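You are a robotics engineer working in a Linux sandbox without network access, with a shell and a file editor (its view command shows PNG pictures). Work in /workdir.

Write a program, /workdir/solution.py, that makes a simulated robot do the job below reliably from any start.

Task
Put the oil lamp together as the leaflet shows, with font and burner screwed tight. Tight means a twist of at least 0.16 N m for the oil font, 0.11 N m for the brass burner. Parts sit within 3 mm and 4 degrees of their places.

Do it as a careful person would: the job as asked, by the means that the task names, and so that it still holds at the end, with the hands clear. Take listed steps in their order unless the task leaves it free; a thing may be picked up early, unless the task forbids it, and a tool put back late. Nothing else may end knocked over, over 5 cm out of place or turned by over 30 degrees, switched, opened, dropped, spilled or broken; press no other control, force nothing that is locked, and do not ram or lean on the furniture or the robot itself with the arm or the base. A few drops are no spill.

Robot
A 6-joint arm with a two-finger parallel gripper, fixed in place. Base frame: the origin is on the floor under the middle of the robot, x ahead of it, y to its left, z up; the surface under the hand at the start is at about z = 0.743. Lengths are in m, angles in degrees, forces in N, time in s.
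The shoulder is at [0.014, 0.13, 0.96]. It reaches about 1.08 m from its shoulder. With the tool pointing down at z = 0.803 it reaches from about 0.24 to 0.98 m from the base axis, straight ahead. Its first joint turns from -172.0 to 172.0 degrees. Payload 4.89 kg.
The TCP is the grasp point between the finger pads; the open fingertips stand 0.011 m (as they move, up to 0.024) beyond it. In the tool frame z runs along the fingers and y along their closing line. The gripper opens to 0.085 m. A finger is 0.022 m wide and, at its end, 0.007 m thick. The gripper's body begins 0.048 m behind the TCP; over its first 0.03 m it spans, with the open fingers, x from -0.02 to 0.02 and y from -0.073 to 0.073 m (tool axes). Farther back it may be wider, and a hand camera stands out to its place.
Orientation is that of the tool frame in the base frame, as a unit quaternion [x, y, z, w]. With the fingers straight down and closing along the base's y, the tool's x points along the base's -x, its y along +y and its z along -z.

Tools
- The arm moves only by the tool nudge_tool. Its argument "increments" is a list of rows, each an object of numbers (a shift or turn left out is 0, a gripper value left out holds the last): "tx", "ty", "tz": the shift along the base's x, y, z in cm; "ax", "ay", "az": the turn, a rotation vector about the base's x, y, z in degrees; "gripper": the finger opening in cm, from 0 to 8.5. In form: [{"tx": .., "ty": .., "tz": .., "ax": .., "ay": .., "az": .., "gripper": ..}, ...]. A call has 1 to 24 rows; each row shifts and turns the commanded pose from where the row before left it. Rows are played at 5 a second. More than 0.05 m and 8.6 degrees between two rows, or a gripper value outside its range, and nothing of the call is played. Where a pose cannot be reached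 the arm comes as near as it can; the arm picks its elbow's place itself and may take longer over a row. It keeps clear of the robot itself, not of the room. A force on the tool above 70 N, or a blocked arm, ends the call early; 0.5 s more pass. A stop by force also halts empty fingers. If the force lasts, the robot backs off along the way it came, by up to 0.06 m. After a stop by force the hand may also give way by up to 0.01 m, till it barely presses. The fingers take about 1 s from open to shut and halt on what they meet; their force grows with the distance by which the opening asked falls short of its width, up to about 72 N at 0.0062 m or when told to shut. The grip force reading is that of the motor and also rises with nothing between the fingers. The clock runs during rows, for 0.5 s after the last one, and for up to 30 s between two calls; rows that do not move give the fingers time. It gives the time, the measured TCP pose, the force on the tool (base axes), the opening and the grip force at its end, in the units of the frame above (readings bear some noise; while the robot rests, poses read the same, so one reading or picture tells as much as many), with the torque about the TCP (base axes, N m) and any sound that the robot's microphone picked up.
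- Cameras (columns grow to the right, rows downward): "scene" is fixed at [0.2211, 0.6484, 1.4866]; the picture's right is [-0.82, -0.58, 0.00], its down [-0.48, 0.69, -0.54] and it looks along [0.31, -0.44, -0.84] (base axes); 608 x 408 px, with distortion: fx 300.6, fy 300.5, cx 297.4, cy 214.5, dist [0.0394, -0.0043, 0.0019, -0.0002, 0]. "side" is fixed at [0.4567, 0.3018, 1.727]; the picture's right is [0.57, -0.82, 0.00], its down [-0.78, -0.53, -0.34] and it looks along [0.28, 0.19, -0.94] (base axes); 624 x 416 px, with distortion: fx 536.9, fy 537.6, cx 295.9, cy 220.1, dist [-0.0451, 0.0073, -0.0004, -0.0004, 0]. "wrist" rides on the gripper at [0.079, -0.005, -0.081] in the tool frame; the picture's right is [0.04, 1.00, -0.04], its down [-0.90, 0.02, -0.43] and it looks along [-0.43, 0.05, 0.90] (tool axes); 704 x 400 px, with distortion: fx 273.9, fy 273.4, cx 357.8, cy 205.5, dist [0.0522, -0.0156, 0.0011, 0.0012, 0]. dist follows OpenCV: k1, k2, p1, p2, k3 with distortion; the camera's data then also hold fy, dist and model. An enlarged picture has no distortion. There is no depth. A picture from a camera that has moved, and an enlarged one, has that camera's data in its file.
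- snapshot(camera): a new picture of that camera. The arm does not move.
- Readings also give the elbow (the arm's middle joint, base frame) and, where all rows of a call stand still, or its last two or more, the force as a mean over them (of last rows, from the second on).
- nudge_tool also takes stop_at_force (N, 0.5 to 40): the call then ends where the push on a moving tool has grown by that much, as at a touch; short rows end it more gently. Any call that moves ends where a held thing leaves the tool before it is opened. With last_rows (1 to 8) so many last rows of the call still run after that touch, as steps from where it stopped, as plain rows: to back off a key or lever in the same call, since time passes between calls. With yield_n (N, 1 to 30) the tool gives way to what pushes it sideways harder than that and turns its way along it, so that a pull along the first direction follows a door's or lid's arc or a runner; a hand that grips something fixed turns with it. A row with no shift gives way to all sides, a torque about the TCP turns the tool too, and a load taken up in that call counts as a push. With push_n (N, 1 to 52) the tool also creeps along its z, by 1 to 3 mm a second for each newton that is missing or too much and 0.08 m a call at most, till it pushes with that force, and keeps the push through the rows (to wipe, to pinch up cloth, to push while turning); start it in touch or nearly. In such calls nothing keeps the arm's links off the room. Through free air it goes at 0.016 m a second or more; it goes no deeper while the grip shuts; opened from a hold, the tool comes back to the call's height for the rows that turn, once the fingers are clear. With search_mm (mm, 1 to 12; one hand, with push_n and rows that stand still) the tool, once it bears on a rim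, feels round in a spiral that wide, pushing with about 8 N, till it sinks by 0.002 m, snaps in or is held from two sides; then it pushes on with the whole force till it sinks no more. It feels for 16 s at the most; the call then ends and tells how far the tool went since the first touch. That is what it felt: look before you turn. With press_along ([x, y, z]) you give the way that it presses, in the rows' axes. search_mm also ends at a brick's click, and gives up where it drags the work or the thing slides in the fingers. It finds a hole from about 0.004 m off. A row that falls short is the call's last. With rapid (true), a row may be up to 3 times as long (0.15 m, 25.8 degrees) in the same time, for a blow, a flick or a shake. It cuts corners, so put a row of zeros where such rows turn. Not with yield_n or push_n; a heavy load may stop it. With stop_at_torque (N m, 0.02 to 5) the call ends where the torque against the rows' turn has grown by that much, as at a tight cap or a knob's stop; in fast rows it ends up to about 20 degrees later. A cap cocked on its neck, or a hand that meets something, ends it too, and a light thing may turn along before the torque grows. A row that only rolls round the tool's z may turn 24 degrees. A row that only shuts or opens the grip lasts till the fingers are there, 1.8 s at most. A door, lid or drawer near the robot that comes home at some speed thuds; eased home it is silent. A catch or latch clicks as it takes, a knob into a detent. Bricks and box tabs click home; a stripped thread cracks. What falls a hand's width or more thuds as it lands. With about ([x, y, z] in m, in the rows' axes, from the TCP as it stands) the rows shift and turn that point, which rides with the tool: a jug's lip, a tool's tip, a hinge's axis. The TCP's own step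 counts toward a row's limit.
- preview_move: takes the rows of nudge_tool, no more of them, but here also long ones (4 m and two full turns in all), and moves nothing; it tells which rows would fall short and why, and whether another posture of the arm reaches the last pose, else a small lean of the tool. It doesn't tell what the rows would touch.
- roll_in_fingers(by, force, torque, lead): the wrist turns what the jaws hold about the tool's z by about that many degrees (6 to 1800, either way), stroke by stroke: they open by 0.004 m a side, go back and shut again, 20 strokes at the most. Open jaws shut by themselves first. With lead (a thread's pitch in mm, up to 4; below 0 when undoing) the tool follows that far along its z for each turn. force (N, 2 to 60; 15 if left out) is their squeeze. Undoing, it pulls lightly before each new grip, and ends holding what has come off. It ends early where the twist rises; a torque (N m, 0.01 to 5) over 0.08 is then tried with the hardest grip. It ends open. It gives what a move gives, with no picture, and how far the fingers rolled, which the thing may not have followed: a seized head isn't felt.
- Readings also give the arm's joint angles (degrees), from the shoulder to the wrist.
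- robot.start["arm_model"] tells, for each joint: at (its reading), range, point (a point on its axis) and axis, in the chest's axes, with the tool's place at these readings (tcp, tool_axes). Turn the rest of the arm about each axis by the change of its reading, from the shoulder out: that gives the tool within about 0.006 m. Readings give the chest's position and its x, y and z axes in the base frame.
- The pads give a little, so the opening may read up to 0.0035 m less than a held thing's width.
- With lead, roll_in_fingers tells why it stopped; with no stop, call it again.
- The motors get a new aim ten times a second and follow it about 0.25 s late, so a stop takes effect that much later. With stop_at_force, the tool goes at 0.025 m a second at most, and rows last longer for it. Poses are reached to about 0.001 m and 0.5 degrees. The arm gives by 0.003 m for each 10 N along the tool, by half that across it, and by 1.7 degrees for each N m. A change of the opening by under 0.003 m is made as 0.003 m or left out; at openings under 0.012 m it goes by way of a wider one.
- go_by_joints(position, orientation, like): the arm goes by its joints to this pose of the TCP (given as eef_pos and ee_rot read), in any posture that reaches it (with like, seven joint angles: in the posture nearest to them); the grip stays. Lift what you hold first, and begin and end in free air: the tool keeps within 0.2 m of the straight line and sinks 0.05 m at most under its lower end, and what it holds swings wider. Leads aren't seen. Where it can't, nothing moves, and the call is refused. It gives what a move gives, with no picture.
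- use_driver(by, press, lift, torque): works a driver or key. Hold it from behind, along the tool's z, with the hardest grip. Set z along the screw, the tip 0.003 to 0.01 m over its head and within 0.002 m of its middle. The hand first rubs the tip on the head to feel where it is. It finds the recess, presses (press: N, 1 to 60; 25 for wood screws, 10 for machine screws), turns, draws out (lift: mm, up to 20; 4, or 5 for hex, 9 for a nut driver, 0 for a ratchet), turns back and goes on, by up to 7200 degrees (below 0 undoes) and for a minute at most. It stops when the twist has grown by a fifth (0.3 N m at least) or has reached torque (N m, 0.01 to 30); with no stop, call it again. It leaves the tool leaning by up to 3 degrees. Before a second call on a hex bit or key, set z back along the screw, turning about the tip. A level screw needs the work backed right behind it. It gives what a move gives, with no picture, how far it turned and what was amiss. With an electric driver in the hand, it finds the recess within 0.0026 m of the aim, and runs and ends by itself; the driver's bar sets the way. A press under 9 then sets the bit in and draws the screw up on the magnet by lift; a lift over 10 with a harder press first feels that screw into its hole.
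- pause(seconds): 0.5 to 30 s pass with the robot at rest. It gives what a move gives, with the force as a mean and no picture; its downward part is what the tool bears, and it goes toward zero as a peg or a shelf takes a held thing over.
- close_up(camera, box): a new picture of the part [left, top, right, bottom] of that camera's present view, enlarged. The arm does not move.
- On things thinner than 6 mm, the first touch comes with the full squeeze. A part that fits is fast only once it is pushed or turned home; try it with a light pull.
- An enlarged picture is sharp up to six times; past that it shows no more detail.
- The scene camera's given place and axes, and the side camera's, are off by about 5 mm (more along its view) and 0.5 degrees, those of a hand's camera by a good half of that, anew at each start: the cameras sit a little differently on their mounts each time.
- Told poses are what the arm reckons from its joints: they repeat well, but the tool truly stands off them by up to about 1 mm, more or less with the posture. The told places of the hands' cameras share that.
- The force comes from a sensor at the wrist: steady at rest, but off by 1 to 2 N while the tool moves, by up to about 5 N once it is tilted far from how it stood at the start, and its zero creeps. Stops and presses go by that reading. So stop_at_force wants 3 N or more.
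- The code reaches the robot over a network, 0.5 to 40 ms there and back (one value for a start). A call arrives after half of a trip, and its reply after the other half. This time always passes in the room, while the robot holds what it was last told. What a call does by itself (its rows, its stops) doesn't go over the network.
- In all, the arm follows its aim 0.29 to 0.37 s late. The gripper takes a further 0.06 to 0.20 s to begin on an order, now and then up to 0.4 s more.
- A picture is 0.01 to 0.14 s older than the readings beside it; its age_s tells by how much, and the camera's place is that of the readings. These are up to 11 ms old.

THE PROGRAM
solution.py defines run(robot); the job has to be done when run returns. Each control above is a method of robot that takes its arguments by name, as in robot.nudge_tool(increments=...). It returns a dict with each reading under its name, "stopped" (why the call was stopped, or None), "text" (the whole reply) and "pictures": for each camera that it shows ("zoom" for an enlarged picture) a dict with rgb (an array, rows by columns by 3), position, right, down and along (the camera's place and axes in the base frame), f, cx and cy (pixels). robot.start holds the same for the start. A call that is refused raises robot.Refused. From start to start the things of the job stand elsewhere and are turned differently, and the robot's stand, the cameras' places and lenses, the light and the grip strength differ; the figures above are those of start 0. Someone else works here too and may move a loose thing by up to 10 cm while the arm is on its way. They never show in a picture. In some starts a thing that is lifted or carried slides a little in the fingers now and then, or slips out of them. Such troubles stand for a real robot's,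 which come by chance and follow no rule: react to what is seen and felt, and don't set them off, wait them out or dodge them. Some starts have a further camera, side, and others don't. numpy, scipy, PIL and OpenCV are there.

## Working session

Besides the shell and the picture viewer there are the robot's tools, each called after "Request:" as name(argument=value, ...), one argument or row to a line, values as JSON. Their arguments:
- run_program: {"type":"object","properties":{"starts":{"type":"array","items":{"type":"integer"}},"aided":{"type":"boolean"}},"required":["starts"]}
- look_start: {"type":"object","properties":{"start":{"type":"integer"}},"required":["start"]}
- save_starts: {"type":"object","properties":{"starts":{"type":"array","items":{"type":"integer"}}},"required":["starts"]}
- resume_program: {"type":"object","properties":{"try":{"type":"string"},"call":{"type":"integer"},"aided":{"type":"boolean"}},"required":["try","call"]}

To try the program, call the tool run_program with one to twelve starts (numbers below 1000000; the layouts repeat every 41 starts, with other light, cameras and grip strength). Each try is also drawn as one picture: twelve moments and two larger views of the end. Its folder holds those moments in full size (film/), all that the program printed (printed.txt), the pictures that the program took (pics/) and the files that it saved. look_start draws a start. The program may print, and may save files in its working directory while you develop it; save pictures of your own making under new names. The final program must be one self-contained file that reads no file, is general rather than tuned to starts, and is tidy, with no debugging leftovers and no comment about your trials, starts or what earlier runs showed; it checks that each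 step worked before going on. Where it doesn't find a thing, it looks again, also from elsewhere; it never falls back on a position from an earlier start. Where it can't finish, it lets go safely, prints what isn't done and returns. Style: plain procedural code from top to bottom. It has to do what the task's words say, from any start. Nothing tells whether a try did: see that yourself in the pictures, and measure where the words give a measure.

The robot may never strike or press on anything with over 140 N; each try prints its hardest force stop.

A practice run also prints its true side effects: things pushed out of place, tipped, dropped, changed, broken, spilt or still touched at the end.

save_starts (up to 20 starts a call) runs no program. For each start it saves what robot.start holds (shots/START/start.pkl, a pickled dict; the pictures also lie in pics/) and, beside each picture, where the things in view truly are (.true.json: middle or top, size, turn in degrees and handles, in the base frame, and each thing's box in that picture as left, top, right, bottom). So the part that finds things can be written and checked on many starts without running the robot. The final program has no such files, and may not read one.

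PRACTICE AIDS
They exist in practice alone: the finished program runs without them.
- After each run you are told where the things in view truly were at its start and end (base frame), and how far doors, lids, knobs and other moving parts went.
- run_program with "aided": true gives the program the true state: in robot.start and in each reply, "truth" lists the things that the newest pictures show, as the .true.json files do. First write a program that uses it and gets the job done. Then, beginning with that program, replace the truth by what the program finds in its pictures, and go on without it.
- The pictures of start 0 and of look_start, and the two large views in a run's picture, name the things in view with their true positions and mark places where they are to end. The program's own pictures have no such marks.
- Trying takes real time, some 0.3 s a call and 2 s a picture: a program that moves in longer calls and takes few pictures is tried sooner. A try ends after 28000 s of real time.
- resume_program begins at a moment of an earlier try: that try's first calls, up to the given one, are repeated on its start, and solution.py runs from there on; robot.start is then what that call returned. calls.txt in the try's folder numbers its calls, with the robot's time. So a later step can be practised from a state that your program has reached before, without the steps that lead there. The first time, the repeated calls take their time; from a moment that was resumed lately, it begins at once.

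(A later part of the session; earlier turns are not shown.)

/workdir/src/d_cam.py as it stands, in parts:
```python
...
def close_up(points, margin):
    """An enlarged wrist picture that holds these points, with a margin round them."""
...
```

Request:
run_program(
  starts=[575347,351660,786999,138124,783607,357006,907065,161531],
)

```text
start 575347: the program ran to its end; ended at 676 s after 259 calls; force stops 0; side effects: none; picture: runs/035_start575347/film.png
truly, at the start (base frame, m): lamp foot middle [0.525, 0.524, 0.779], turned -37.0 degrees; copper flame dome middle [0.584, 0.325, 0.764], turned 24.0 degrees; glass chimney middle [0.689, 0.446, 0.818], turned -96.0 degrees; tulip shade middle [0.494, 0.768, 0.794], turned -96.0 degrees; oil font middle [0.382, 0.627, 0.789], turned 86.0 degrees; brass burner middle [0.705, 0.352, 0.787], turned -39.0 degrees; lamp parts board middle [0.572, 0.547, 0.769], turned -48.0 degrees
truly, at the end (base frame, m): lamp foot middle [0.524, 0.524, 0.779], turned -38.0 degrees; copper flame dome middle [0.524, 0.524, 0.882], turned 25.0 degrees; glass chimney middle [0.524, 0.524, 0.932], turned -86.0 degrees; tulip shade middle [0.524, 0.524, 0.908], turned -126.0 degrees; oil font middle [0.524, 0.524, 0.824], turned 108.0 degrees; brass burner middle [0.524, 0.521, 0.858], turned -11.0 degrees; lamp parts board middle [0.572, 0.547, 0.769], turned -48.0 degrees
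The lamp is put together.

start 351660: the program ran to its end; ended at 751 s after 289 calls; force stops 0; side effects: none; picture: runs/035_start351660/film.png
truly, at the start (base frame, m): lamp foot middle [0.829, 0.388, 0.772], turned 5.0 degrees; copper flame dome middle [0.715, 0.277, 0.761], turned 65.0 degrees; glass chimney middle [0.522, 0.474, 0.81], turned -130.0 degrees; tulip shade middle [0.603, 0.709, 0.786], turned -35.0 degrees; oil font middle [0.49, 0.633, 0.781], turned 81.0 degrees; brass burner middle [0.652, 0.28, 0.78], turned -164.0 degrees
truly, at the end (base frame, m): lamp foot middle [0.713, 0.476, 0.772], turned -2.0 degrees; copper flame dome middle [0.713, 0.476, 0.873], turned 102.0 degrees; glass chimney middle [0.714, 0.476, 0.922], turned -140.0 degrees; tulip shade middle [0.713, 0.475, 0.898], turned -59.0 degrees; oil font middle [0.713, 0.476, 0.816], turned 121.0 degrees; brass burner middle [0.71, 0.476, 0.849], turned -95.0 degrees; lamp parts board middle [0.644, 0.499, 0.762], turned -61.0 degrees; oil lamp leaflet middle [0.813, 0.804, 0.875], turned -54.0 degrees
The lamp is put together.

start 786999: the program ran to its end; ended at 856 s after 328 calls; force stops 1, the hardest at 79 N; side effects: none; picture: runs/035_start786999/film.png
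truly, at the start (base frame, m): lamp foot middle [0.452, 0.524, 0.78], turned 72.0 degrees; copper flame dome middle [0.576, 0.431, 0.765], turned -138.0 degrees; glass chimney middle [0.632, 0.564, 0.818], turned 107.0 degrees; tulip shade middle [0.361, 0.74, 0.794], turned -154.0 degrees; oil font middle [0.303, 0.619, 0.789], turned 25.0 degrees; brass burner middle [0.681, 0.399, 0.787], turned -102.0 degrees; lamp parts board middle [0.53, 0.619, 0.769], turned -30.0 degrees
truly, at the end (base frame, m): lamp foot middle [0.482, 0.577, 0.78], turned 85.0 degrees; copper flame dome middle [0.481, 0.577, 0.885], turned -143.0 degrees; glass chimney middle [0.481, 0.577, 0.936], turned 116.0 degrees; tulip shade middle [0.481, 0.576, 0.911], turned -135.0 degrees; oil font middle [0.482, 0.577, 0.825], turned 132.0 degrees; brass burner middle [0.483, 0.575, 0.859], turned 39.0 degrees; lamp parts board middle [0.53, 0.619, 0.769], turned -30.0 degrees
truly, parts that move: brown gift box front wall turns from 90 (shut) to 0 (open) degrees: 0 at the start, 0 to 0 on the way, 0 at the end; brown gift box right front ear turns from 90 (shut) to 0 (open) degrees: -0 at the start, -0 to -0 on the way, -0 at the end; brown gift box right outer wall turns from 90 (shut) to 0 (open) degrees: -0 at the start, -0 to -0 on the way, -0 at the end; brown gift box right inner wall turns from 90 (shut) to 0 (open) degrees: 0 at the start, 0 to 0 on the way, 0 at the end
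Stopped, since the move was stopped in row 1: the force on the tool passed its limit at 79 N (the readings are from after the stop)
The lamp is put together.

start 138124: the program ran to its end; ended at 680 s after 271 calls; force stops 0; side effects: none; picture: runs/035_start138124/film.png
truly, at the start (base frame, m): lamp foot middle [0.676, 0.418, 0.765], turned -62.0 degrees; copper flame dome middle [0.73, 0.191, 0.753], turned 111.0 degrees; glass chimney middle [0.847, 0.372, 0.804], turned 2.0 degrees; tulip shade middle [0.659, 0.624, 0.779], turned -104.0 degrees; oil font middle [0.455, 0.399, 0.767], turned -33.0 degrees; brass burner middle [0.759, 0.272, 0.772], turned -54.0 degrees
truly, at the end (base frame, m): lamp foot middle [0.676, 0.419, 0.765], turned -75.0 degrees; copper flame dome middle [0.675, 0.419, 0.87], turned 137.0 degrees; glass chimney middle [0.676, 0.418, 0.921], turned 12.0 degrees; tulip shade middle [0.676, 0.419, 0.896], turned -114.0 degrees; oil font middle [0.676, 0.419, 0.81], turned -88.0 degrees; brass burner middle [0.673, 0.419, 0.844], turned -100.0 degrees; lamp parts board middle [0.67, 0.42, 0.754], turned -52.0 degrees; oil lamp leaflet middle [0.799, 0.735, 0.866], turned -51.0 degrees
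The lamp is put together.

start 783607: the program ran to its end; ended at 711 s after 285 calls; force stops 0; side effects: none; picture: runs/035_start783607/film.png
truly, at the start (base frame, m): lamp foot middle [0.608, 0.421, 0.763], turned 38.0 degrees; copper flame dome middle [0.724, 0.224, 0.751], turned 163.0 degrees; glass chimney middle [0.717, 0.297, 0.801], turned 143.0 degrees; tulip shade middle [0.553, 0.649, 0.777], turned 48.0 degrees; oil font middle [0.501, 0.544, 0.772], turned -19.0 degrees; brass burner middle [0.621, 0.283, 0.77], turned 21.0 degrees
truly, at the end (base frame, m): lamp foot middle [0.608, 0.421, 0.763], turned 26.0 degrees; copper flame dome middle [0.607, 0.421, 0.867], turned 112.0 degrees; glass chimney middle [0.608, 0.421, 0.917], turned 153.0 degrees; tulip shade middle [0.607, 0.421, 0.893], turned 20.0 degrees; oil font middle [0.608, 0.421, 0.808], turned 157.0 degrees; brass burner middle [0.606, 0.424, 0.842], turned -142.0 degrees; lamp parts board middle [0.641, 0.43, 0.752], turned -54.0 degrees
The lamp is put together.

start 357006: the program ran to its end; ended at 798 s after 308 calls; force stops 0; side effects: none; picture: runs/035_start357006/film.png
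truly, at the start (base frame, m): lamp foot middle [0.571, 0.522, 0.767], turned 113.0 degrees; copper flame dome middle [0.565, 0.407, 0.752], turned -131.0 degrees; glass chimney middle [0.714, 0.42, 0.805], turned -158.0 degrees; tulip shade middle [0.605, 0.693, 0.781], turned 39.0 degrees; oil font middle [0.488, 0.617, 0.776], turned -81.0 degrees; brass burner middle [0.664, 0.298, 0.774], turned -48.0 degrees
truly, at the end (base frame, m): lamp foot middle [0.572, 0.522, 0.767], turned 107.0 degrees; copper flame dome middle [0.572, 0.521, 0.871], turned -122.0 degrees; glass chimney middle [0.572, 0.522, 0.921], turned -148.0 degrees; tulip shade middle [0.572, 0.521, 0.897], turned 29.0 degrees; oil font middle [0.572, 0.522, 0.812], turned 88.0 degrees; brass burner middle [0.573, 0.524, 0.846], turned 153.0 degrees; lamp parts board middle [0.661, 0.514, 0.756], turned -55.0 degrees
Stopped, since the move was stopped in row 7: the held thing left the tool
The lamp is put together.

start 907065: the program ran to its end; ended at 678 s after 280 calls; force stops 0; side effects: none; picture: runs/035_start907065/film.png
truly, at the start (base frame, m): lamp foot middle [0.611, 0.643, 0.774], turned -44.0 degrees; copper flame dome middle [0.78, 0.648, 0.762], turned -155.0 degrees; glass chimney middle [0.53, 0.567, 0.812], turned -171.0 degrees; tulip shade middle [0.462, 0.849, 0.788], turned -65.0 degrees; oil font middle [0.459, 0.636, 0.783], turned -25.0 degrees; brass burner middle [0.69, 0.449, 0.781], turned 107.0 degrees
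truly, at the end (base frame, m): lamp foot middle [0.611, 0.643, 0.774], turned -45.0 degrees; copper flame dome middle [0.612, 0.643, 0.877], turned -150.0 degrees; glass chimney middle [0.611, 0.643, 0.928], turned -171.0 degrees; tulip shade middle [0.611, 0.643, 0.904], turned -84.0 degrees; oil font middle [0.611, 0.643, 0.819], turned 79.0 degrees; brass burner middle [0.609, 0.645, 0.852], turned -128.0 degrees; lamp parts board middle [0.613, 0.643, 0.763], turned -36.0 degrees
The lamp is put together.

start 161531: the program ran to its end; ended at 815 s after 320 calls; force stops 0; side effects: none; picture: runs/035_start161531/film.png
truly, at the start (base frame, m): lamp foot middle [0.664, 0.471, 0.779], turned -116.0 degrees; copper flame dome middle [0.776, 0.209, 0.76], turned -56.0 degrees; glass chimney middle [0.894, 0.401, 0.816], turned -49.0 degrees; tulip shade middle [0.637, 0.681, 0.793], turned -173.0 degrees; oil font middle [0.492, 0.57, 0.788], turned 71.0 degrees; brass burner middle [0.698, 0.279, 0.786], turned 9.0 degrees
truly, at the end (base frame, m): lamp foot middle [0.664, 0.471, 0.779], turned -117.0 degrees; copper flame dome middle [0.664, 0.471, 0.88], turned -45.0 degrees; glass chimney middle [0.665, 0.471, 0.929], turned -40.0 degrees; tulip shade middle [0.665, 0.47, 0.906], turned 179.0 degrees; oil font middle [0.664, 0.471, 0.823], turned -40.0 degrees; brass burner middle [0.662, 0.47, 0.856], turned -80.0 degrees; lamp parts board middle [0.692, 0.496, 0.768], turned -56.0 degrees
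The lamp is put together.
```

```bash
cd /workdir; cmp solution.py dev/final_035.py && echo same; cat runs/035_start786999/printed.txt; wc -l runs/035_start786999/calls.txt; cut -c1-150 runs/035_start786999/calls.txt | sed -n 60,260p; cat dev/mkshim.py dev/shim.py
```

```text
same
Stopped, since the move was stopped in row 1: the force on the tool passed its limit at 79 N (the readings are from after the stop)
The lamp is put together.
328 runs/035_start786999/calls.txt
60 203.0 s close_up
61 205.7 s nudge_tool
62 205.7 s close_up
63 208.6 s nudge_tool
64 208.7 s close_up
65 215.8 s nudge_tool
66 219.1 s nudge_tool
67 219.1 s close_up
68 226.7 s nudge_tool
69 228.0 s nudge_tool
70 229.7 s nudge_tool
71 231.4 s nudge_tool
72 232.6 s nudge_tool
73 234.9 s nudge_tool
74 237.6 s nudge_tool
75 237.6 s close_up
76 240.3 s nudge_tool
77 240.3 s close_up
78 243.2 s nudge_tool
79 243.2 s close_up
80 259.8 s nudge_tool
81 259.8 s close_up
82 262.5 s nudge_tool
83 262.5 s close_up
84 265.4 s nudge_tool
85 265.4 s close_up
86 276.9 s nudge_tool
87 276.9 s close_up
88 279.6 s nudge_tool
89 279.6 s close_up
90 282.5 s nudge_tool
91 282.5 s close_up
92 294.9 s nudge_tool
93 294.9 s close_up
94 297.6 s nudge_tool
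95 297.6 s close_up
96 300.6 s nudge_tool
97 300.6 s close_up
98 307.4 s nudge_tool
99 307.4 s close_up
100 310.1 s nudge_tool
101 310.1 s close_up
102 313.0 s nudge_tool
103 313.0 s close_up
104 320.8 s nudge_tool
105 320.8 s close_up
106 323.5 s nudge_tool
107 323.5 s close_up
108 326.4 s nudge_tool
109 326.4 s close_up
110 338.8 s nudge_tool
111 342.9 s nudge_tool
112 342.9 s close_up
113 350.5 s nudge_tool
114 351.8 s nudge_tool
115 353.0 s nudge_tool
116 354.9 s nudge_tool
117 357.0 s nudge_tool
118 357.0 s close_up
119 363.6 s nudge_tool
120 363.6 s close_up
121 369.1 s nudge_tool
122 370.8 s nudge_tool
123 373.9 s nudge_tool
124 375.1 s nudge_tool
125 377.4 s nudge_tool
126 380.3 s nudge_tool
127 380.4 s close_up
128 383.1 s nudge_tool
129 383.1 s close_up
130 386.0 s nudge_tool
131 386.0 s close_up
132 402.1 s nudge_tool
133 405.0 s nudge_tool
134 405.0 s close_up
135 410.1 s nudge_tool
136 411.9 s nudge_tool
137 414.0 s nudge_tool
138 414.0 s close_up
139 419.1 s nudge_tool
140 419.1 s close_up
141 422.3 s nudge_tool
142 425.7 s nudge_tool
143 427.0 s nudge_tool
144 429.3 s nudge_tool
145 431.8 s nudge_tool
146 431.8 s close_up
147 434.5 s nudge_tool
148 434.5 s close_up
149 437.4 s nudge_tool
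150 437.4 s close_up
151 445.4 s nudge_tool
152 449.6 s nudge_tool
153 452.5 s nudge_tool
154 454.4 s nudge_tool
155 459.9 s nudge_tool
156 461.5 s nudge_tool
157 465.8 s nudge_tool
158 467.1 s nudge_tool
159 468.9 s nudge_tool
160 474.4 s nudge_tool
161 476.3 s nudge_tool
162 480.5 s nudge_tool
163 481.8 s nudge_tool
164 483.1 s nudge_tool
165 484.3 s nudge_tool
166 486.2 s nudge_tool
167 491.6 s nudge_tool
168 493.5 s nudge_tool
169 497.8 s nudge_tool
170 499.1 s nudge_tool
171 500.3 s nudge_tool
172 501.6 s nudge_tool
173 503.2 s nudge_tool
174 504.7 s nudge_tool
175 506.2 s nudge_tool
176 510.4 s nudge_tool
177 511.7 s nudge_tool
178 513.6 s nudge_tool
179 514.8 s nudge_tool
180 516.1 s nudge_tool
181 517.4 s nudge_tool
182 518.6 s nudge_tool
183 519.9 s nudge_tool
184 521.1 s nudge_tool
185 522.4 s nudge_tool
186 523.7 s nudge_tool
187 526.0 s nudge_tool
188 527.8 s nudge_tool
189 533.4 s nudge_tool
190 534.9 s nudge_tool
191 534.9 s close_up
192 537.6 s nudge_tool
193 537.6 s close_up
194 540.5 s nudge_tool
195 540.5 s close_up
196 550.6 s nudge_tool
197 554.3 s nudge_tool
198 554.3 s close_up
199 560.5 s nudge_tool
200 561.7 s nudge_tool
201 563.0 s nudge_tool
202 564.9 s nudge_tool
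203 566.9 s nudge_tool
204 566.9 s close_up
205 573.8 s nudge_tool
206 573.8 s close_up
207 578.4 s nudge_tool
208 581.4 s nudge_tool
209 582.9 s nudge_tool
210 585.1 s nudge_tool
211 587.6 s nudge_tool
212 587.7 s close_up
213 590.4 s nudge_tool
214 590.4 s close_up
215 593.3 s nudge_tool
216 593.3 s close_up
217 602.9 s nudge_tool
218 607.2 s nudge_tool
219 610.1 s nudge_tool
220 611.9 s nudge_tool
221 617.4 s nudge_tool
222 619.3 s nudge_tool
223 623.5 s nudge_tool
224 624.8 s nudge_tool
225 626.0 s nudge_tool
226 627.3 s nudge_tool
227 629.2 s nudge_tool
228 634.6 s nudge_tool
229 636.5 s nudge_tool
230 640.8 s nudge_tool
231 642.0 s nudge_tool
232 643.3 s nudge_tool
233 644.6 s nudge_tool
234 646.2 s nudge_tool
235 651.7 s nudge_tool
236 653.6 s nudge_tool
237 657.8 s nudge_tool
238 659.1 s nudge_tool
239 660.4 s nudge_tool
240 661.6 s nudge_tool
241 663.5 s nudge_tool
242 665.1 s nudge_tool
243 666.6 s nudge_tool
244 670.8 s nudge_tool
245 672.1 s nudge_tool
246 673.4 s nudge_tool
247 674.6 s nudge_tool
248 676.3 s nudge_tool
249 677.5 s nudge_tool
250 678.8 s nudge_tool
251 680.1 s nudge_tool
252 681.3 s nudge_tool
253 682.6 s nudge_tool
254 683.9 s nudge_tool
255 685.1 s nudge_tool
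256 686.4 s nudge_tool
257 687.6 s nudge_tool
258 689.5 s nudge_tool
259 691.4 s nudge_tool
260 697.0 s nudge_tool
exec(open('/workdir/dev/tl.py').read())
R='023_start527175'; restate(R); T=state['things']; state['width']=.07
T['font'],s=best_fit('font',seat_of('font'),[pview(R,n) for n in (350,352,354)])
T['foot']=shifted(T['foot'],(T['font']-T['foot'])[:3,3]*[1,1,0]); del T['burner']; state['done']=['foot','font']; state['failed_grasps']=[]
S={k:v for k,v in state.items() if k not in('lens','tool','width')}
open('/workdir/dev/shim.py','w').write(f'''
def read_arm(start):
    state.update(pickle.loads({pickle.dumps(S)!r}))
    note(state['robot'].pause(seconds=.5)); state['lens']=state['robot'].snapshot(camera='wrist')['pictures']['wrist']
''')

def read_arm(start):
    state.update(pickle.loads(b'\x80\x04\x95r\t\x00\x00\x00\x00\x00\x00}\x94(\x8c\rfailed_grasps\x94]\x94\x8c\x05scale\x94\x8c\x16numpy._core.multiarray\x94\x8c\x06scalar\x94\x93\x94\x8c\x05numpy\x94\x8c\x05dtype\x94\x93\x94\x8c\x02f8\x94\x89\x88\x87\x94R\x94(K\x03\x8c\x01<\x94NNNJ\xff\xff\xff\xffJ\xff\xff\xff\xffK\x00t\x94bC\x08P\xc6l\x11>\xa3\xed?\x94\x86\x94R\x94\x8c\x0bmount_error\x94h\x04\x8c\x0c_reconstruct\x94\x93\x94h\x07\x8c\x07ndarray\x94\x93\x94K\x00\x85\x94C\x01b\x94\x87\x94R\x94(K\x01K\x06\x85\x94h\t\x8c\x02f8\x94\x89\x88\x87\x94R\x94(K\x03h\rNNNJ\xff\xff\xff\xffJ\xff\xff\xff\xffK\x00t\x94b\x89C0\xa4\x8e\xb9\xf7a`P\xbf\xa0.@\x88\xd0\x95U\xbf*\xa3\x1e\xddC:\\\xbfvO\x19\xf5\xa4\x8a\x92\xbf\xab\xc4\x80\xd7\xaa\x14\xa3\xbf\x93CX\\\xb1\xad\xd8?\x94t\x94b\x8c\ncalibrated\x94\x88\x8c\x06things\x94}\x94(\x8c\x03cup\x94h\x14h\x16K\x00\x85\x94h\x18\x87\x94R\x94(K\x01K\x04K\x04\x86\x94h\x1e\x89C\x80t}\x99\x99\x99\x99\xe9?\xf9\x083333\xe3\xbf\x00\x00\x00\x00\x00\x00\x00\x00\xbf\xa3\x15|jF\xe9?\x16\x1e3333\xe3?Na\x99\x99\x99\x99\xe9?\x00\x00\x00\x00\x00\x00\x00\x00\xbf\x8a\x15A\x19\xcd\xd1?=\xe7\xff\xff\xff\x84\x16=\x00\x00\x00\x00\x00\x00\x00\x00\xd0\xdc\xff\xff\xff\xff\xef?\x02+\x87\x16\xd9\xce\xe7?\x00\x00\x00\x00\x00\x00\x00\x00\x00\x00\x00\x00\x00\x00\x00\x00\x00\x00\x00\x00\x00\x00\x00\x00\x00\x00\x00\x00\x00\x00\xf0?\x94t\x94b\x8c\x04post\x94h\x14h\x16K\x00\x85\x94h\x18\x87\x94R\x94(K\x01K\x04K\x04\x86\x94h\x1e\x89C\x80t}\x99\x99\x99\x99\xe9?\xf9\x083333\xe3\xbf\x00\x00\x00\x00\x00\x00\x00\x00\x98c\xec{1k\xec?\x16\x1e3333\xe3?Na\x99\x99\x99\x99\xe9?\x00\x00\x00\x00\x00\x00\x00\x00g\x9c\x1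6\xa9&D\xd6?=\xe7\xff\xff\xff\x84\x16=\x00\x00\x00\x00\x00\x00\x00\x00\xd0\xdc\xff\xff\xff\xff\xef?\x02+\x87\x16\xd9\xce\xe7?\x00\x00\x00\x00\x00\x00\x00\x00\x00\x00\x00\x00\x00\x00\x00\x00\x00\x00\x00\x00\x00\x00\x00\x00\x00\x00\x00\x00\x00\x00\xf0?\x94t\x94b\x8c\x03pin\x94h\x14h\x16K\x00\x85\x94h\x18\x87\x94R\x94(K\x01K\x04K\x04\x86\x94h\x1e\x89C\x80t}\x99\x99\x99\x99\xe9?\xf9\x083333\xe3\xbf\x00\x00\x00\x00\x00\x00\x00\x001:\xe4[\xe9\xa2\xe4?\x16\x1e3333\xe3?Na\x99\x99\x99\x99\xe9?\x00\x00\x00\x00\x00\x00\x00\x00\xcb5H\'w\xfd\xdf?=\xe7\xff\xff\xff\x84\x16=\x00\x00\x00\x00\x00\x00\x00\x00\xd0\xdc\xff\xff\xff\xff\xef?\x02+\x87\x16\xd9\xce\xe7?\x00\x00\x00\x00\x00\x00\x00\x00\x00\x00\x00\x00\x00\x00\x00\x00\x00\x00\x00\x00\x00\x00\x00\x00\x00\x00\x00\x00\x00\x00\xf0?\x94t\x94b\x8c\x04foot\x94h\x14h\x16K\x00\x85\x94h\x18\x87\x94R\x94(K\x01K\x04K\x04\x86\x94h\x0c\x89C\x80\xd8%\xb3\'\x90\x99\xe9?\x96\xba\xc2\xa0>3\xe3\xbf\xb4\xab\xca\x07\x83\xc1J\xbf\xbd\xdb\xbeb\\\x8b\xe8?\xe4OWe=3\xe3?\xd7w\xe4\xf9\x90\x99\xe9?\x86=\xaa\xaa\x08JL\xbfm\x17M\xb7\xe7\x94\xd7?\xa4\xac\x84\xa8k0S?ea\xc9\x8fjO*?\\\xc7\xf5\x84\xfe\xff\xef?\x0b\xcdb\x98\xa8\xcc\xe7?\x00\x00\x00\x00\x00\x00\x00\x00\x00\x00\x00\x00\x00\x00\x00\x00\x00\x00\x00\x00\x00\x00\x00\x00\x00\x00\x00\x00\x00\x00\xf0?\x94t\x94b\x8c\x05shade\x94h\x14h\x16K\x00\x85\x94h\x18\x87\x94R\x94(K\x01K\x04K\x04\x86\x94h\x1e\x89C\x80\xd1\xc8T\xdb\x93\x99\xe9?\xa0\xf2\xbb&93\xe3\xbf\xa5\xb7HIn0P?\xd0RK0\x9b2\xe6?\x98&\x82\xd2:3\xe3?\xfb\x82SZ\x92\x99\xe9?\xfc\xf5P\x9a/\xb4Q\xbf\xc2W\x18$\xc8d\xe3?m\x95\xb5\xaa\xa5\xa1"\xbfR\x8c\xcb\xeeh\xe0W?l\xb0{\xc0\xfd\xff\xef?\xdc\xfcR\xad\x89\xcc\xe7?\x00\x00\x00\x00\x00\x00\x00\x00\x00\x00\x00\x00\x00\x00\x00\x00\x00\x00\x00\x00\x00\x00\x00\x00\x00\x00\x00\x00\x00\x00\xf0?\x94t\x94b\x8c\x04font\x94h\x14h\x16K\x00\x85\x94h\x18\x87\x94R\x94(K\x01K\x04K\x04\x86\x94h\x0c\x89C\x80\xd6\xbc\xf6\x87\x8d\x99\xe9?l6u^.3\xe3\xbf\xf7\xc4\xd3/NXl\xbf\xbd\xdb\xbeb\\\x8b\xe8?\xe3\xdd1\xf4/3\xe3?C^=\xe6\x9a\x99\xe9?\xb6\xce\xda7\xc7~N\xbfm\x17M\xb7\xe7\x94\xd7?\x89\xbd\xd7\xa1\x0f@k?\xda\xe4\xd9\xef\xda\xd0U\xbf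;h\xc1\x89\xf2\xff\xef?\x99\x9e\xe1\xd2\x86\xe3\xe8?\x00\x00\x00\x00\x00\x00\x00\x00\x00\x00\x00\x00\x00\x00\x00\x00\x00\x00\x00\x00\x00\x00\x00\x00\x00\x00\x00\x00\x00\x00\xf0?\x94t\x94b\x8c\x04dome\x94h\x14h\x16K\x00\x85\x94h\x18\x87\x94R\x94(K\x01K\x04K\x04\x86\x94h\x1e\x89C\x80\x1e\xd8>\x0b\xd5\x98\xe9?f%@\x9d44\xe3\xbf\x9e\x03\xdd\x82\xb0\xa2Z\xbfm!\x9b\x06\xe9f\xeb?j\x1cM\xee44\xe3?\xe9~$\x02\xd8\x98\xe9?+\rs9FT=\xbfi\xe4\xcb>A\x08\xd2?\xa5\xe7\xee/\xcb\xb4Y?0\x96\xa7?%=D\xbf[@\xc9\x04\xfd\xff\xef?e\xec\xdaeA\xcd\xe7?\x00\x00\x00\x00\x00\x00\x00\x00\x00\x00\x00\x00\x00\x00\x00\x00\x00\x00\x00\x00\x00\x00\x00\x00\x00\x00\x00\x00\x00\x00\xf0?\x94t\x94b\x8c\x07chimney\x94h\x14h\x16K\x00\x85\x94h\x18\x87\x94R\x94(K\x01K\x04K\x04\x86\x94h\x1e\x89C\x80\xedA\x7f\xd9\x91\x99\xe9?:\xe0#\xb193\xe3\xbf\xef\xb8l\x01\xceJX\xbf\xbe\x0c\xa5h\xf0c\xef?*C\x15_83\xe3?\x18\xf0R\xb0\x94\x99\xe9?\xd0\x04\x94\xb3\xce\x15M\xbf\xb6\xbd?EV5\xd6?\xebP\xdco\xc8(\\?\xf4\xf7\xb2]\xe9\x87\'\xbf\x84\x8df\xde\xfc\xff\xef?\xa5\xdd,TN\x92\xe7?\x00\x00\x00\x00\x00\x00\x00\x00\x00\x00\x00\x00\x00\x00\x00\x00\x00\x00\x00\x00\x00\x00\x00\x00\x00\x00\x00\x00\x00\x00\xf0?\x94t\x94bu\x8c\x04held\x94}\x94\x8c\x04done\x94]\x94(\x8c\x04foot\x94\x8c\x04font\x94e\x8c\x07surveys\x94K\x00\x8c\x08shoulder\x94h\x14h\x16K\x00\x85\x94h\x18\x87\x94R\x94(K\x01K\x03\x85\x94h\x1e\x89C\x18\xb8\x1e\x85\xebQ\xb8\xae?-C\x1c\xeb\xe26*\xbf\xd6\xc5m4\x80\xb7\xee?\x94t\x94b\x8c\x05upper\x94h\x06h\x0cC\x08\x9eUE=W2\xdb?\x94\x86\x94R\x94\x8c\x04fore\x94h\x06h\x0cC\x08\xf4Ys\xf4\xa9\x16\xd9?\x94\x86\x94R\x94\x8c\x05aside\x94h\x06h\x0cC\x08\x8e!\xbe\x1b$\'\xc1?\x94\x86\x94R\x94\x8c\x04link\x94h\x06h\x0cC\x08\x88T\xe5\xd6\xff\x94\xb9?\x94\x86\x94R\x94\x8c\x04hand\x94h\x06h\x0cC\x08/3K\x86\x0c\xf9\xce?\x94\x86\x94R\x94\x8c\x05mount\x94h\x14h\x16K\x00\x85\x94h\x18\x87\x94R\x94(K\x01K\x04K\x04\x86\x94h\x1e\x89C\x80T\x97\xa1\x10\xa13\xb4\xbf\xc0\x9b\\?\x89\x89\xed\xbf\xeed\x05i\xff\x18\xd8\xbf@\xbdR\x96!\x8e\xb5?/`\xb3\xfe3\xe5\xef?\xbbJ\x00\xde\xad\x02\xb1\xbf\xff\x1e\x97c\xb9\x8d\xa7\xbf\xc0+e\x19\xe2Xw?k\xcc\x886\xbf\xdc\x91?0VU\xcaK@\xd8\xbf>\x17\x14\xac\xc1\x9b\xed?\x00\xa1g\xb3\xeas\xb5\xbf\x00\x00\x00\x00\x00\x00\x00\x00\x00\x00\x00\x00\x00\x00\x00\x00\x00\x00\x00\x00\x00\x00\x00\x00\x00\x00\x00\x00\x00\x00\xf0?\x94t\x94b\x8c\x05board\x94h\x14h\x16K\x00\x85\x94h\x18\x87\x94R\x94(K\x01K\x04K\x04\x86\x94h\x1e\x89C\x80\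xe7F\xd8\x8et\xc8\xea?\x85g\xd8\x01\x11\x83\xe1\xbf\x00\x00\x00\x00\x00\x00\x00\x00\xa4\xde\xdd\xfc\xbe\x8e\xe8?\xc7z\xd8\x01\x11\x83\xe1?t)\xd8\x8et\xc8\xea?\x00\x00\x00\x00\x00\x00\x00\x00j\x1c\xbc\xad\xa1~\xda?\x00\x00\x00\x00\x00\x00\x00\x00\x00\x00\x00\x00\x00\x00\x00\x00\xd0\xdc\xff\xff\xff\xff\xef?\x02+\x87\x16\xd9\xce\xe7?\x00\x00\x00\x00\x00\x00\x00\x00\x00\x00\x00\x00\x00\x00\x00\x00\x00\x00\x00\x00\x00\x00\x00\x00\x00\x00\x00\x00\x00\x00\xf0?\x94t\x94b\x8c\x07leaflet\x94h\x14h\x16K\x00\x85\x94h\x18\x87\x94R\x94(K\x01K\x04K\x04\x86\x94h\x1e\x89C\x80\'\xbfV\xe6n\xd4\xe9?\xac\x1bG\xfe\xc2\xe3\xe2\xbf\x00\x00\x00\x00\x00\x00\x00\x00 \xce\x10\xb86\x9c\xea?q0G\xfe\xc2\xe3\xe2?\xc0\xa2V\xe6n\xd4\xe9?\x00\x00\x00\x00\x00\x00\x00\x00\xfe\x02\xcbB@\xfb\xe3?\x00\x00\x00\x00\x00\x00\x00\x00\x00\x00\x00\x00\x00\x00\x00\x00\xd0\xdc\xff\xff\xff\xff\xef?Zd;\xdfO\x8d\xe7?\x00\x00\x00\x00\x00\x00\x00\x00\x00\x00\x00\x00\x00\x00\x00\x00\x00\x00\x00\x00\x00\x00\x00\x00\x00\x00\x00\x00\x00\x00\xf0?\x94t\x94bG?\xcc(\xf5\xc2\x8f\\)\x86\x94u.'))
    note(state['robot'].pause(seconds=.5)); state['lens']=state['robot'].snapshot(camera='wrist')['pictures']['wrist']
```

View /workdir/runs/035_start786999/film.png

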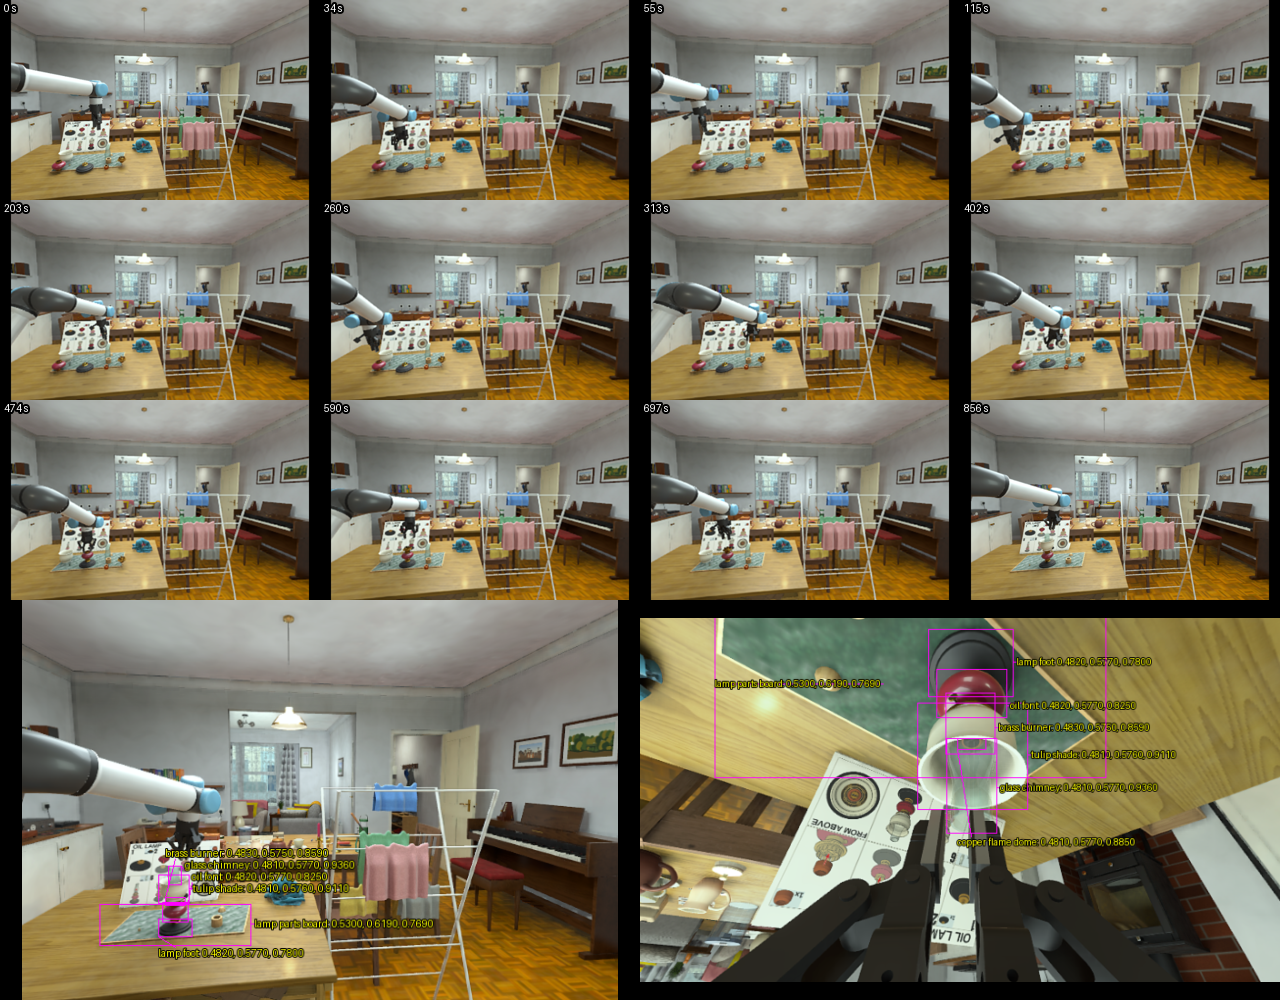

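```bash
cd /workdir; for f in runs/03[34]_start*/log.txt; do awk -v f=$f '/^plan foot/{p=1; print f, $0} /^glance foot/&&p==1{p=2;print;next} p==2{a=b;b=c;c=$0} /^glance foot|MISHAP/&&p==2{print a; print b; p=0}' $f; done | cut -c1-170 | sed 's/np.float64//g'
cat > solution.py <<'E'
import numpy as np
def show(r): print(r['eef_pos'],r['ft_force'],r['wrist_torque'],r['width'],r['finger_force'],r['stopped'])
def run(robot):
    show(robot.start)
    show(robot.nudge_tool(increments=[{'gripper':0},{}]))
    robot.close_up(camera='wrist',box=[230,170,480,400])
    show(robot.nudge_tool(increments=[{}]*5))
E
```

```text
runs/033_start260548/log.txt plan foot 24 ('pitch 0 lean 0 roll -4', ((0.039662722854148236), (0.055662722854148236))) k008
glance foot 0.68 moved 0.0003 [-0.0046  0.0017 -1.      0.0003 -0.0004  0.0942] k009
    2 {} t230 c117 p[0.541  0.4683 0.7912] F[-0.3 -0.8  4.8] T[-0.07  0.14  0.13] w0.0352 g91.6 j6 -4.1 
    7 {} t232 c117 p[0.541  0.4685 0.8242] F[ -0.2  -0.5 -10.2] T[ 0.08 -0.02  0.  ] w0.0352 g91.5 j6 -4.1 
runs/033_start428733/log.txt plan foot 26 ('pitch 0 lean 0 roll -5', ((0.03876746119306452), (0.05476746119306452))) k015
glance foot 0.63 moved 0.0004 [ 0.0044  0.0048 -1.      0.0006  0.0001  0.0937] k016
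    2 {} t376 c242 p[0.6679 0.3898 0.7939] F[-0.8 -0.1  5.4] T[-0.18 -0.02  0.03] w0.0348 g61.5 j6 -5.0 
    7 {} t378 c242 p[0.6672 0.3898 0.8265] F[ 0.1  0.5 -9.3] T[-0.09  0.02  0.01] w0.0348 g62.1 j6 -5.0 
runs/033_start433702/log.txt plan foot 26 ('pitch 0 lean 0 roll 4', ((0.03980576989979082), (0.05580576989979082))) k008
glance foot 0.62 moved 0.0003 [-0.0035  0.002  -1.     -0.0001  0.0006  0.0941] k009
    2 {} t239 c123 p[0.4529 0.5236 0.8081] F[-2.1  1.   4.1] T[0.08 0.2  0.01] w0.0357 g85.1 j6 4.0 
    7 {} t241 c123 p[0.4532 0.5228 0.8408] F[  0.    0.  -11.1] T[-0.01  0.01  0.01] w0.0357 g85.2 j6 3.9 
runs/033_start436554/log.txt plan foot 24 ('pitch 0 lean 0 roll -2', ((0.03905108716660166), (0.05505108716660166))) k008
glance foot 0.64 moved 0.0001 [-0.0014 -0.0001 -1.      0.0012 -0.0002  0.0943] k009
    2 {} t252 c197 p[0.6116 0.5405 0.8038] F[ 0.5 -1.1  0.7] T[ 0.24  0.05 -0.02] w0.0345 g40.3 j6 -2.2 
    7 {} t254 c197 p[0.6115 0.5405 0.8378] F[  0.3   0.1 -11.3] T[-0.02  0.02 -0.01] w0.0345 g40.9 j6 -2.2 
runs/033_start88850/log.txt plan foot 24 ('pitch 0 lean 0 roll 1', ((0.0381503892950841), (0.0541503892950841))) k009
glance foot 0.65 moved 0.0005 [-0.0015  0.0022 -1.      0.0005 -0.001   0.0948] k010
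    2 {} t246 c119 p[0.8292 0.3882 0.8004] F[ 0.9 -0.9  1.5] T[ 0.11  0.08 -0.1 ] w0.0340 g35.5 j6 0.6 
    7 {} t248 c119 p[0.8294 0.3879 0.8343] F[ 0.3 -0.6 -6.2] T[ 0.06  0.05 -0.01] w0.0340 g35.7 j6 0.6 
runs/033_start99861/log.txt plan foot 26 ('pitch 0 lean 0 roll -0', ((0.03711526910944056), (0.05311526910944056))) k008
glance foot 0.65 moved 0.0002 [-0.0029 -0.0011 -1.     -0.0008  0.0002  0.0931] k009
    2 {} t222 c108 p[0.4525 0.4579 0.7906] F[ 1.8 -1.8  1.5] T[ 0.31  0.12 -0.06] w0.0333 g88.4 j6 -0.1 
    7 {} t224 c108 p[0.452  0.4585 0.8245] F[-0.6 -0.1 -8.7] T[ 0.02 -0.09 -0.02] w0.0333 g87.9 j6 -0.1 
runs/034_start428733/log.txt plan foot 26 ('pitch 0 lean 0 roll -5', ((0.03877478264273973), (0.05477478264273973))) k008
glance foot 0.63 moved 0.0003 [-0.0026  0.0003 -1.     -0.0004 -0.0005  0.0939] k009
    2 {} t229 c156 p[0.6677 0.3894 0.7937] F[-3.7  0.9  6.7] T[-0.09  0.04  0.04] w0.0348 g61.6 j6 -5.1 
    7 {} t231 c156 p[0.6684 0.3891 0.8262] F[-0.3  0.4 -9. ] T[-0.05 -0.05  0.01] w0.0348 g62.1 j6 -5.1 
runs/034_start428733/log.txt plan foot 26 ('pitch 0 lean 0 roll -5', ((0.03877478264273973), (0.05477478264273973))) k019
glance foot 0.63 moved 0.0003 [-0.0024 -0.0017 -1.     -0.0002 -0.      0.0935] k020
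    2 {} t391 c224 p[0.6688 0.3898 0.7938] F[-0.9 -0.3  4.8] T[0.19 0.15 0.02] w0.0348 g60.3 j6 -5.2 
    7 {} t393 c224 p[0.669  0.3896 0.8268] F[ 0.2  0.7 -9.1] T[-0.1   0.03  0.02] w0.0348 g60.9 j6 -5.1 
runs/034_start647151/log.txt plan foot 24 ('pitch 0 lean 0 roll 4', ((0.03851677229188068), (0.05451677229188068))) k008
glance foot 0.65 moved 0.0003 [-0.0027  0.0002 -1.      0.001   0.0001  0.0939] k009
    2 {} t219 c102 p[0.8195 0.4288 0.8053] F[-4.2  3.   4. ] T[-0.21 -0.26 -0.07] w0.0344 g76.4 j6 3.6 
    7 {} t221 c102 p[0.82   0.4286 0.838 ] F[ -0.4   0.5 -10. ] T[-0.07 -0.04 -0.01] w0.0344 g76.4 j6 3.6 
runs/034_start658799/log.txt plan foot 28 ('pitch 0 lean 7 roll -2', ((0.037478069540978896), (0.0534780695409789))) k009
glance foot 0.01 moved 0.0005 [-0.0012 -0.0078 -1.     -0.001   0.0005  0.0927] k010


runs/034_start99861/log.txt plan foot 26 ('pitch 0 lean 0 roll -0', ((0.037123650948427615), (0.053123650948427616))) k008
glance foot 0.64 moved 0.0004 [ 0.0015  0.0012 -1.      0.0002  0.0002  0.0932] k009
    2 {} t208 c95 p[0.4525 0.4583 0.7902] F[ 0.3 -2.   1.4] T[0.34 0.12 0.01] w0.0333 g88.0 j6 0.0 
    7 {} t210 c95 p[0.4522 0.4586 0.825 ] F[-0.2  0.  -9. ] T[ 0.02 -0.04 -0.02] w0.0333 g87.8 j6 0.1 
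```

Request:
resume_program(
  try="035_start786999",
  call=69,
)

```text
start 786999: the program ran to its end; ended at 231 s after 3 calls; force stops 1, the hardest at 79 N; side effects: oil foot is still touched; picture: runs/036_start786999/film.png
truly, at the start (base frame, m): lamp foot middle [0.452, 0.524, 0.78], turned 72.0 degrees; copper flame dome middle [0.576, 0.431, 0.765], turned -138.0 degrees; glass chimney middle [0.632, 0.564, 0.818], turned 107.0 degrees; tulip shade middle [0.361, 0.74, 0.794], turned -154.0 degrees; oil font middle [0.303, 0.619, 0.789], turned 25.0 degrees; brass burner middle [0.681, 0.399, 0.787], turned -102.0 degrees; lamp parts board middle [0.53, 0.619, 0.769], turned -30.0 degrees
truly, at the end (base frame, m): lamp foot middle [0.451, 0.523, 0.78], turned 71.0 degrees; copper flame dome middle [0.576, 0.431, 0.765], turned -138.0 degrees; glass chimney middle [0.632, 0.564, 0.818], turned 107.0 degrees; tulip shade middle [0.361, 0.74, 0.794], turned -154.0 degrees; oil font middle [0.303, 0.619, 0.789], turned 25.0 degrees; brass burner middle [0.681, 0.399, 0.787], turned -102.0 degrees; lamp parts board middle [0.53, 0.619, 0.769], turned -30.0 degrees; jar board middle [0.458, 0.579, 0.557], turned -26.0 degrees; brown gift box front wall middle [0.597, 0.381, 0.555], turned to 0.0 degrees (shut 90.0, open 0.0); brown gift box middle [0.66, 0.424, 0.555], turned -56.0 degrees; brown gift box right front ear middle [0.662, 0.288, 0.555], turned to -0.0 degrees (shut 90.0, open 0.0); oil lamp leaflet middle [0.561, 0.94, 0.881], turned -26.0 degrees; brown gift box right outer wall middle [0.73, 0.322, 0.555], turned to -0.0 degrees (shut 90.0, open 0.0)
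truly, parts that move: brown gift box front wall turns from 90 (shut) to 0 (open) degrees: 0 at the start, 0 to 0 on the way, 0 at the end; brown gift box right front ear turns from 90 (shut) to 0 (open) degrees: -0 at the start, -0 to -0 on the way, -0 at the end; brown gift box right outer wall turns from 90 (shut) to 0 (open) degrees: -0 at the start, -0 to -0 on the way, -0 at the end; brown gift box right inner wall turns from 90 (shut) to 0 (open) degrees: 0 at the start, 0 to 0 on the way, 0 at the end
[0.4514, 0.5232, 0.8046] [0.0, 0.8, 0.0] [-0.13, 0.01, 0.01] 0.0564 0.1 None
[0.4507, 0.523, 0.808] [-2.1, -0.2, 4.6] [0.18, 0.19, 0.11] 0.0357 76.5 stopped in row 1: the force on the tool passed its limit at 79 N (the readings are from after the stop); the commanded pose is now the measured one
[0.4503, 0.5227, 0.808] [1.2, 1.9, -0.9] [-0.2, -0.13, -0.02] 0.0357 76.9 None
```

```bash
cd /workdir; cp dev/final_035.py solution.py; ls -d runs/036*; ls runs/036*/pics
```

```text
runs/036_start786999
088_zoom.json
088_zoom.png
```

```bash
cd /workdir; cat > solution.py <<'E'
import numpy as np
def show(t,r): print(t,r['eef_pos'],r['ft_force'],r['wrist_torque'],r['width'],r['finger_force'],r['stopped']); return r
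def run(robot):
    r=robot.start
    for z in .8086,.8076,.8096,.8106,.8070:
        for _ in range(2): r=robot.nudge_tool(increments=[{'tz':(z-r['eef_pos'][2])*100},{},{}])
        show('at',r)
        show(' shut',robot.nudge_tool(increments=[{'gripper':0},{}]))
        show(' lift',robot.nudge_tool(increments=[{'tz':.8}]*3+[{'tx':2.4}]*1+[{'tx':-2.4}]*1+[{}]*2))
        show(' down',robot.nudge_tool(increments=[{'tz':-.12}]*24,stop_at_force=5))
        r=robot.nudge_tool(increments=[{'gripper':5.2},{}])
        r=robot.nudge_tool(increments=[{'tz':.4},{},{}])
    robot.nudge_tool(increments=[{'tz':1}]*5)
E
```

```text
(no output)
```

Request:
resume_program(
  try="035_start786999",
  call=69,
)

```text
start 786999: the program ran to its end; ended at 301 s after 36 calls; force stops 0; side effects: none; picture: runs/037_start786999/film.png
truly, at the start (base frame, m): lamp foot middle [0.452, 0.524, 0.78], turned 72.0 degrees; copper flame dome middle [0.576, 0.431, 0.765], turned -138.0 degrees; glass chimney middle [0.632, 0.564, 0.818], turned 107.0 degrees; tulip shade middle [0.361, 0.74, 0.794], turned -154.0 degrees; oil font middle [0.303, 0.619, 0.789], turned 25.0 degrees; brass burner middle [0.681, 0.399, 0.787], turned -102.0 degrees; lamp parts board middle [0.53, 0.619, 0.769], turned -30.0 degrees
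truly, at the end (base frame, m): lamp foot middle [0.452, 0.524, 0.78], turned 71.0 degrees; copper flame dome middle [0.576, 0.43, 0.765], turned -138.0 degrees; glass chimney middle [0.632, 0.564, 0.818], turned 107.0 degrees; tulip shade middle [0.361, 0.74, 0.794], turned -154.0 degrees; oil font middle [0.303, 0.619, 0.789], turned 25.0 degrees; brass burner middle [0.681, 0.399, 0.787], turned -102.0 degrees; lamp parts board middle [0.53, 0.619, 0.769], turned -30.0 degrees; jar board middle [0.458, 0.579, 0.557], turned -26.0 degrees; brown gift box front wall middle [0.597, 0.381, 0.555], turned to 0.0 degrees (shut 90.0, open 0.0); brown gift box middle [0.66, 0.424, 0.555], turned -56.0 degrees; oil lamp leaflet middle [0.561, 0.94, 0.881], turned -26.0 degrees; brown gift box right front ear middle [0.662, 0.288, 0.555], turned to -0.0 degrees (shut 90.0, open 0.0)
truly, parts that move: brown gift box front wall turns from 90 (shut) to 0 (open) degrees: 0 at the start, 0 to 0 on the way, 0 at the end; brown gift box right front ear turns from 90 (shut) to 0 (open) degrees: -0 at the start, -0 to -0 on the way, -0 at the end; brown gift box right outer wall turns from 90 (shut) to 0 (open) degrees: -0 at the start, -0 to -0 on the way, -0 at the end
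at [0.4513, 0.5231, 0.8085] [0.0, 0.7, -0.5] [-0.11, 0.02, 0.0] 0.0564 0.1 None
 shut [0.4512, 0.5231, 0.8087] [-0.4, 0.1, 1.5] [-0.51, -0.31, -0.04] 0.0357 76.6 None
 lift [0.4515, 0.523, 0.8325] [0.4, 1.7, -9.4] [-0.23, 0.06, 0.01] 0.0357 76.4 None
 down [0.4515, 0.5235, 0.8088] [-0.5, 2.2, -9.6] [-0.3, -0.08, 0.01] 0.0357 76.8 stopped in row 24: the force on the tool changed by as much as was asked; the commanded pose now lies on the row's line, as far along as the tool got
at [0.4515, 0.5235, 0.8076] [0.3, 1.4, 0.3] [-0.21, 0.05, 0.01] 0.0525 0.0 None
 shut [0.4515, 0.5235, 0.8078] [-0.2, 1.3, 0.3] [-0.25, -0.19, 0.03] 0.0357 76.7 None
 lift [0.452, 0.5237, 0.8316] [1.3, 0.5, -9.6] [-0.07, 0.19, 0.01] 0.0357 76.3 None
 down [0.4515, 0.5236, 0.8079] [0.4, 1.4, -8.5] [-0.2, -0.03, 0.04] 0.0357 76.4 stopped in row 23: the force on the tool changed by as much as was asked; the commanded pose now lies on the row's line, as far along as the tool got
at [0.4512, 0.5237, 0.8092] [0.5, 1.2, 0.1] [-0.18, 0.08, 0.02] 0.0525 0.0 None
 shut [0.4512, 0.5237, 0.8093] [-0.1, 1.7, 0.3] [-0.36, -0.22, 0.09] 0.0357 76.4 None
 lift [0.452, 0.5229, 0.8333] [0.4, 0.7, -9.1] [-0.1, 0.09, 0.0] 0.0357 76.8 None
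 down [0.4515, 0.5233, 0.8092] [0.1, 0.2, -8.4] [-0.06, 0.02, 0.02] 0.0357 76.2 stopped in row 24: the force on the tool changed by as much as was asked; the commanded pose now lies on the row's line, as far along as the tool got
at [0.4515, 0.5235, 0.8103] [0.4, 0.1, -0.5] [-0.01, 0.07, 0.01] 0.0525 0.1 None
 shut [0.4516, 0.5236, 0.8107] [-0.7, -1.7, 2.8] [0.41, 0.46, 0.07] 0.0357 76.7 None
 lift [0.4521, 0.5232, 0.8346] [0.6, 1.6, -10.1] [-0.24, 0.1, 0.02] 0.0357 76.9 None
 down [0.4517, 0.5233, 0.811] [0.4, 0.3, -8.4] [-0.07, 0.08, 0.0] 0.0357 76.6 stopped in row 23: the force on the tool changed by as much as was asked; the commanded pose now lies on the row's line, as far along as the tool got
at [0.4515, 0.5235, 0.8067] [0.3, 1.0, 0.1] [-0.16, 0.05, 0.01] 0.0525 0.0 None
 shut [0.4518, 0.5237, 0.808] [0.7, 0.5, 3.2] [0.1, 0.26, 0.04] 0.0357 77.0 None
 lift [0.4517, 0.523, 0.8311] [0.4, 0.5, -9.2] [-0.07, 0.07, 0.02] 0.0357 76.3 None
 down [0.4515, 0.5231, 0.8081] [0.1, 0.7, -8.0] [-0.13, -0.05, 0.03] 0.0357 76.6 stopped in row 23: the force on the tool changed by as much as was asked; the commanded pose now lies on the row's line, as far along as the tool got
```

```bash
cd /workdir; cp dev/final_035.py solution.py
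```

```text
(no output)
```

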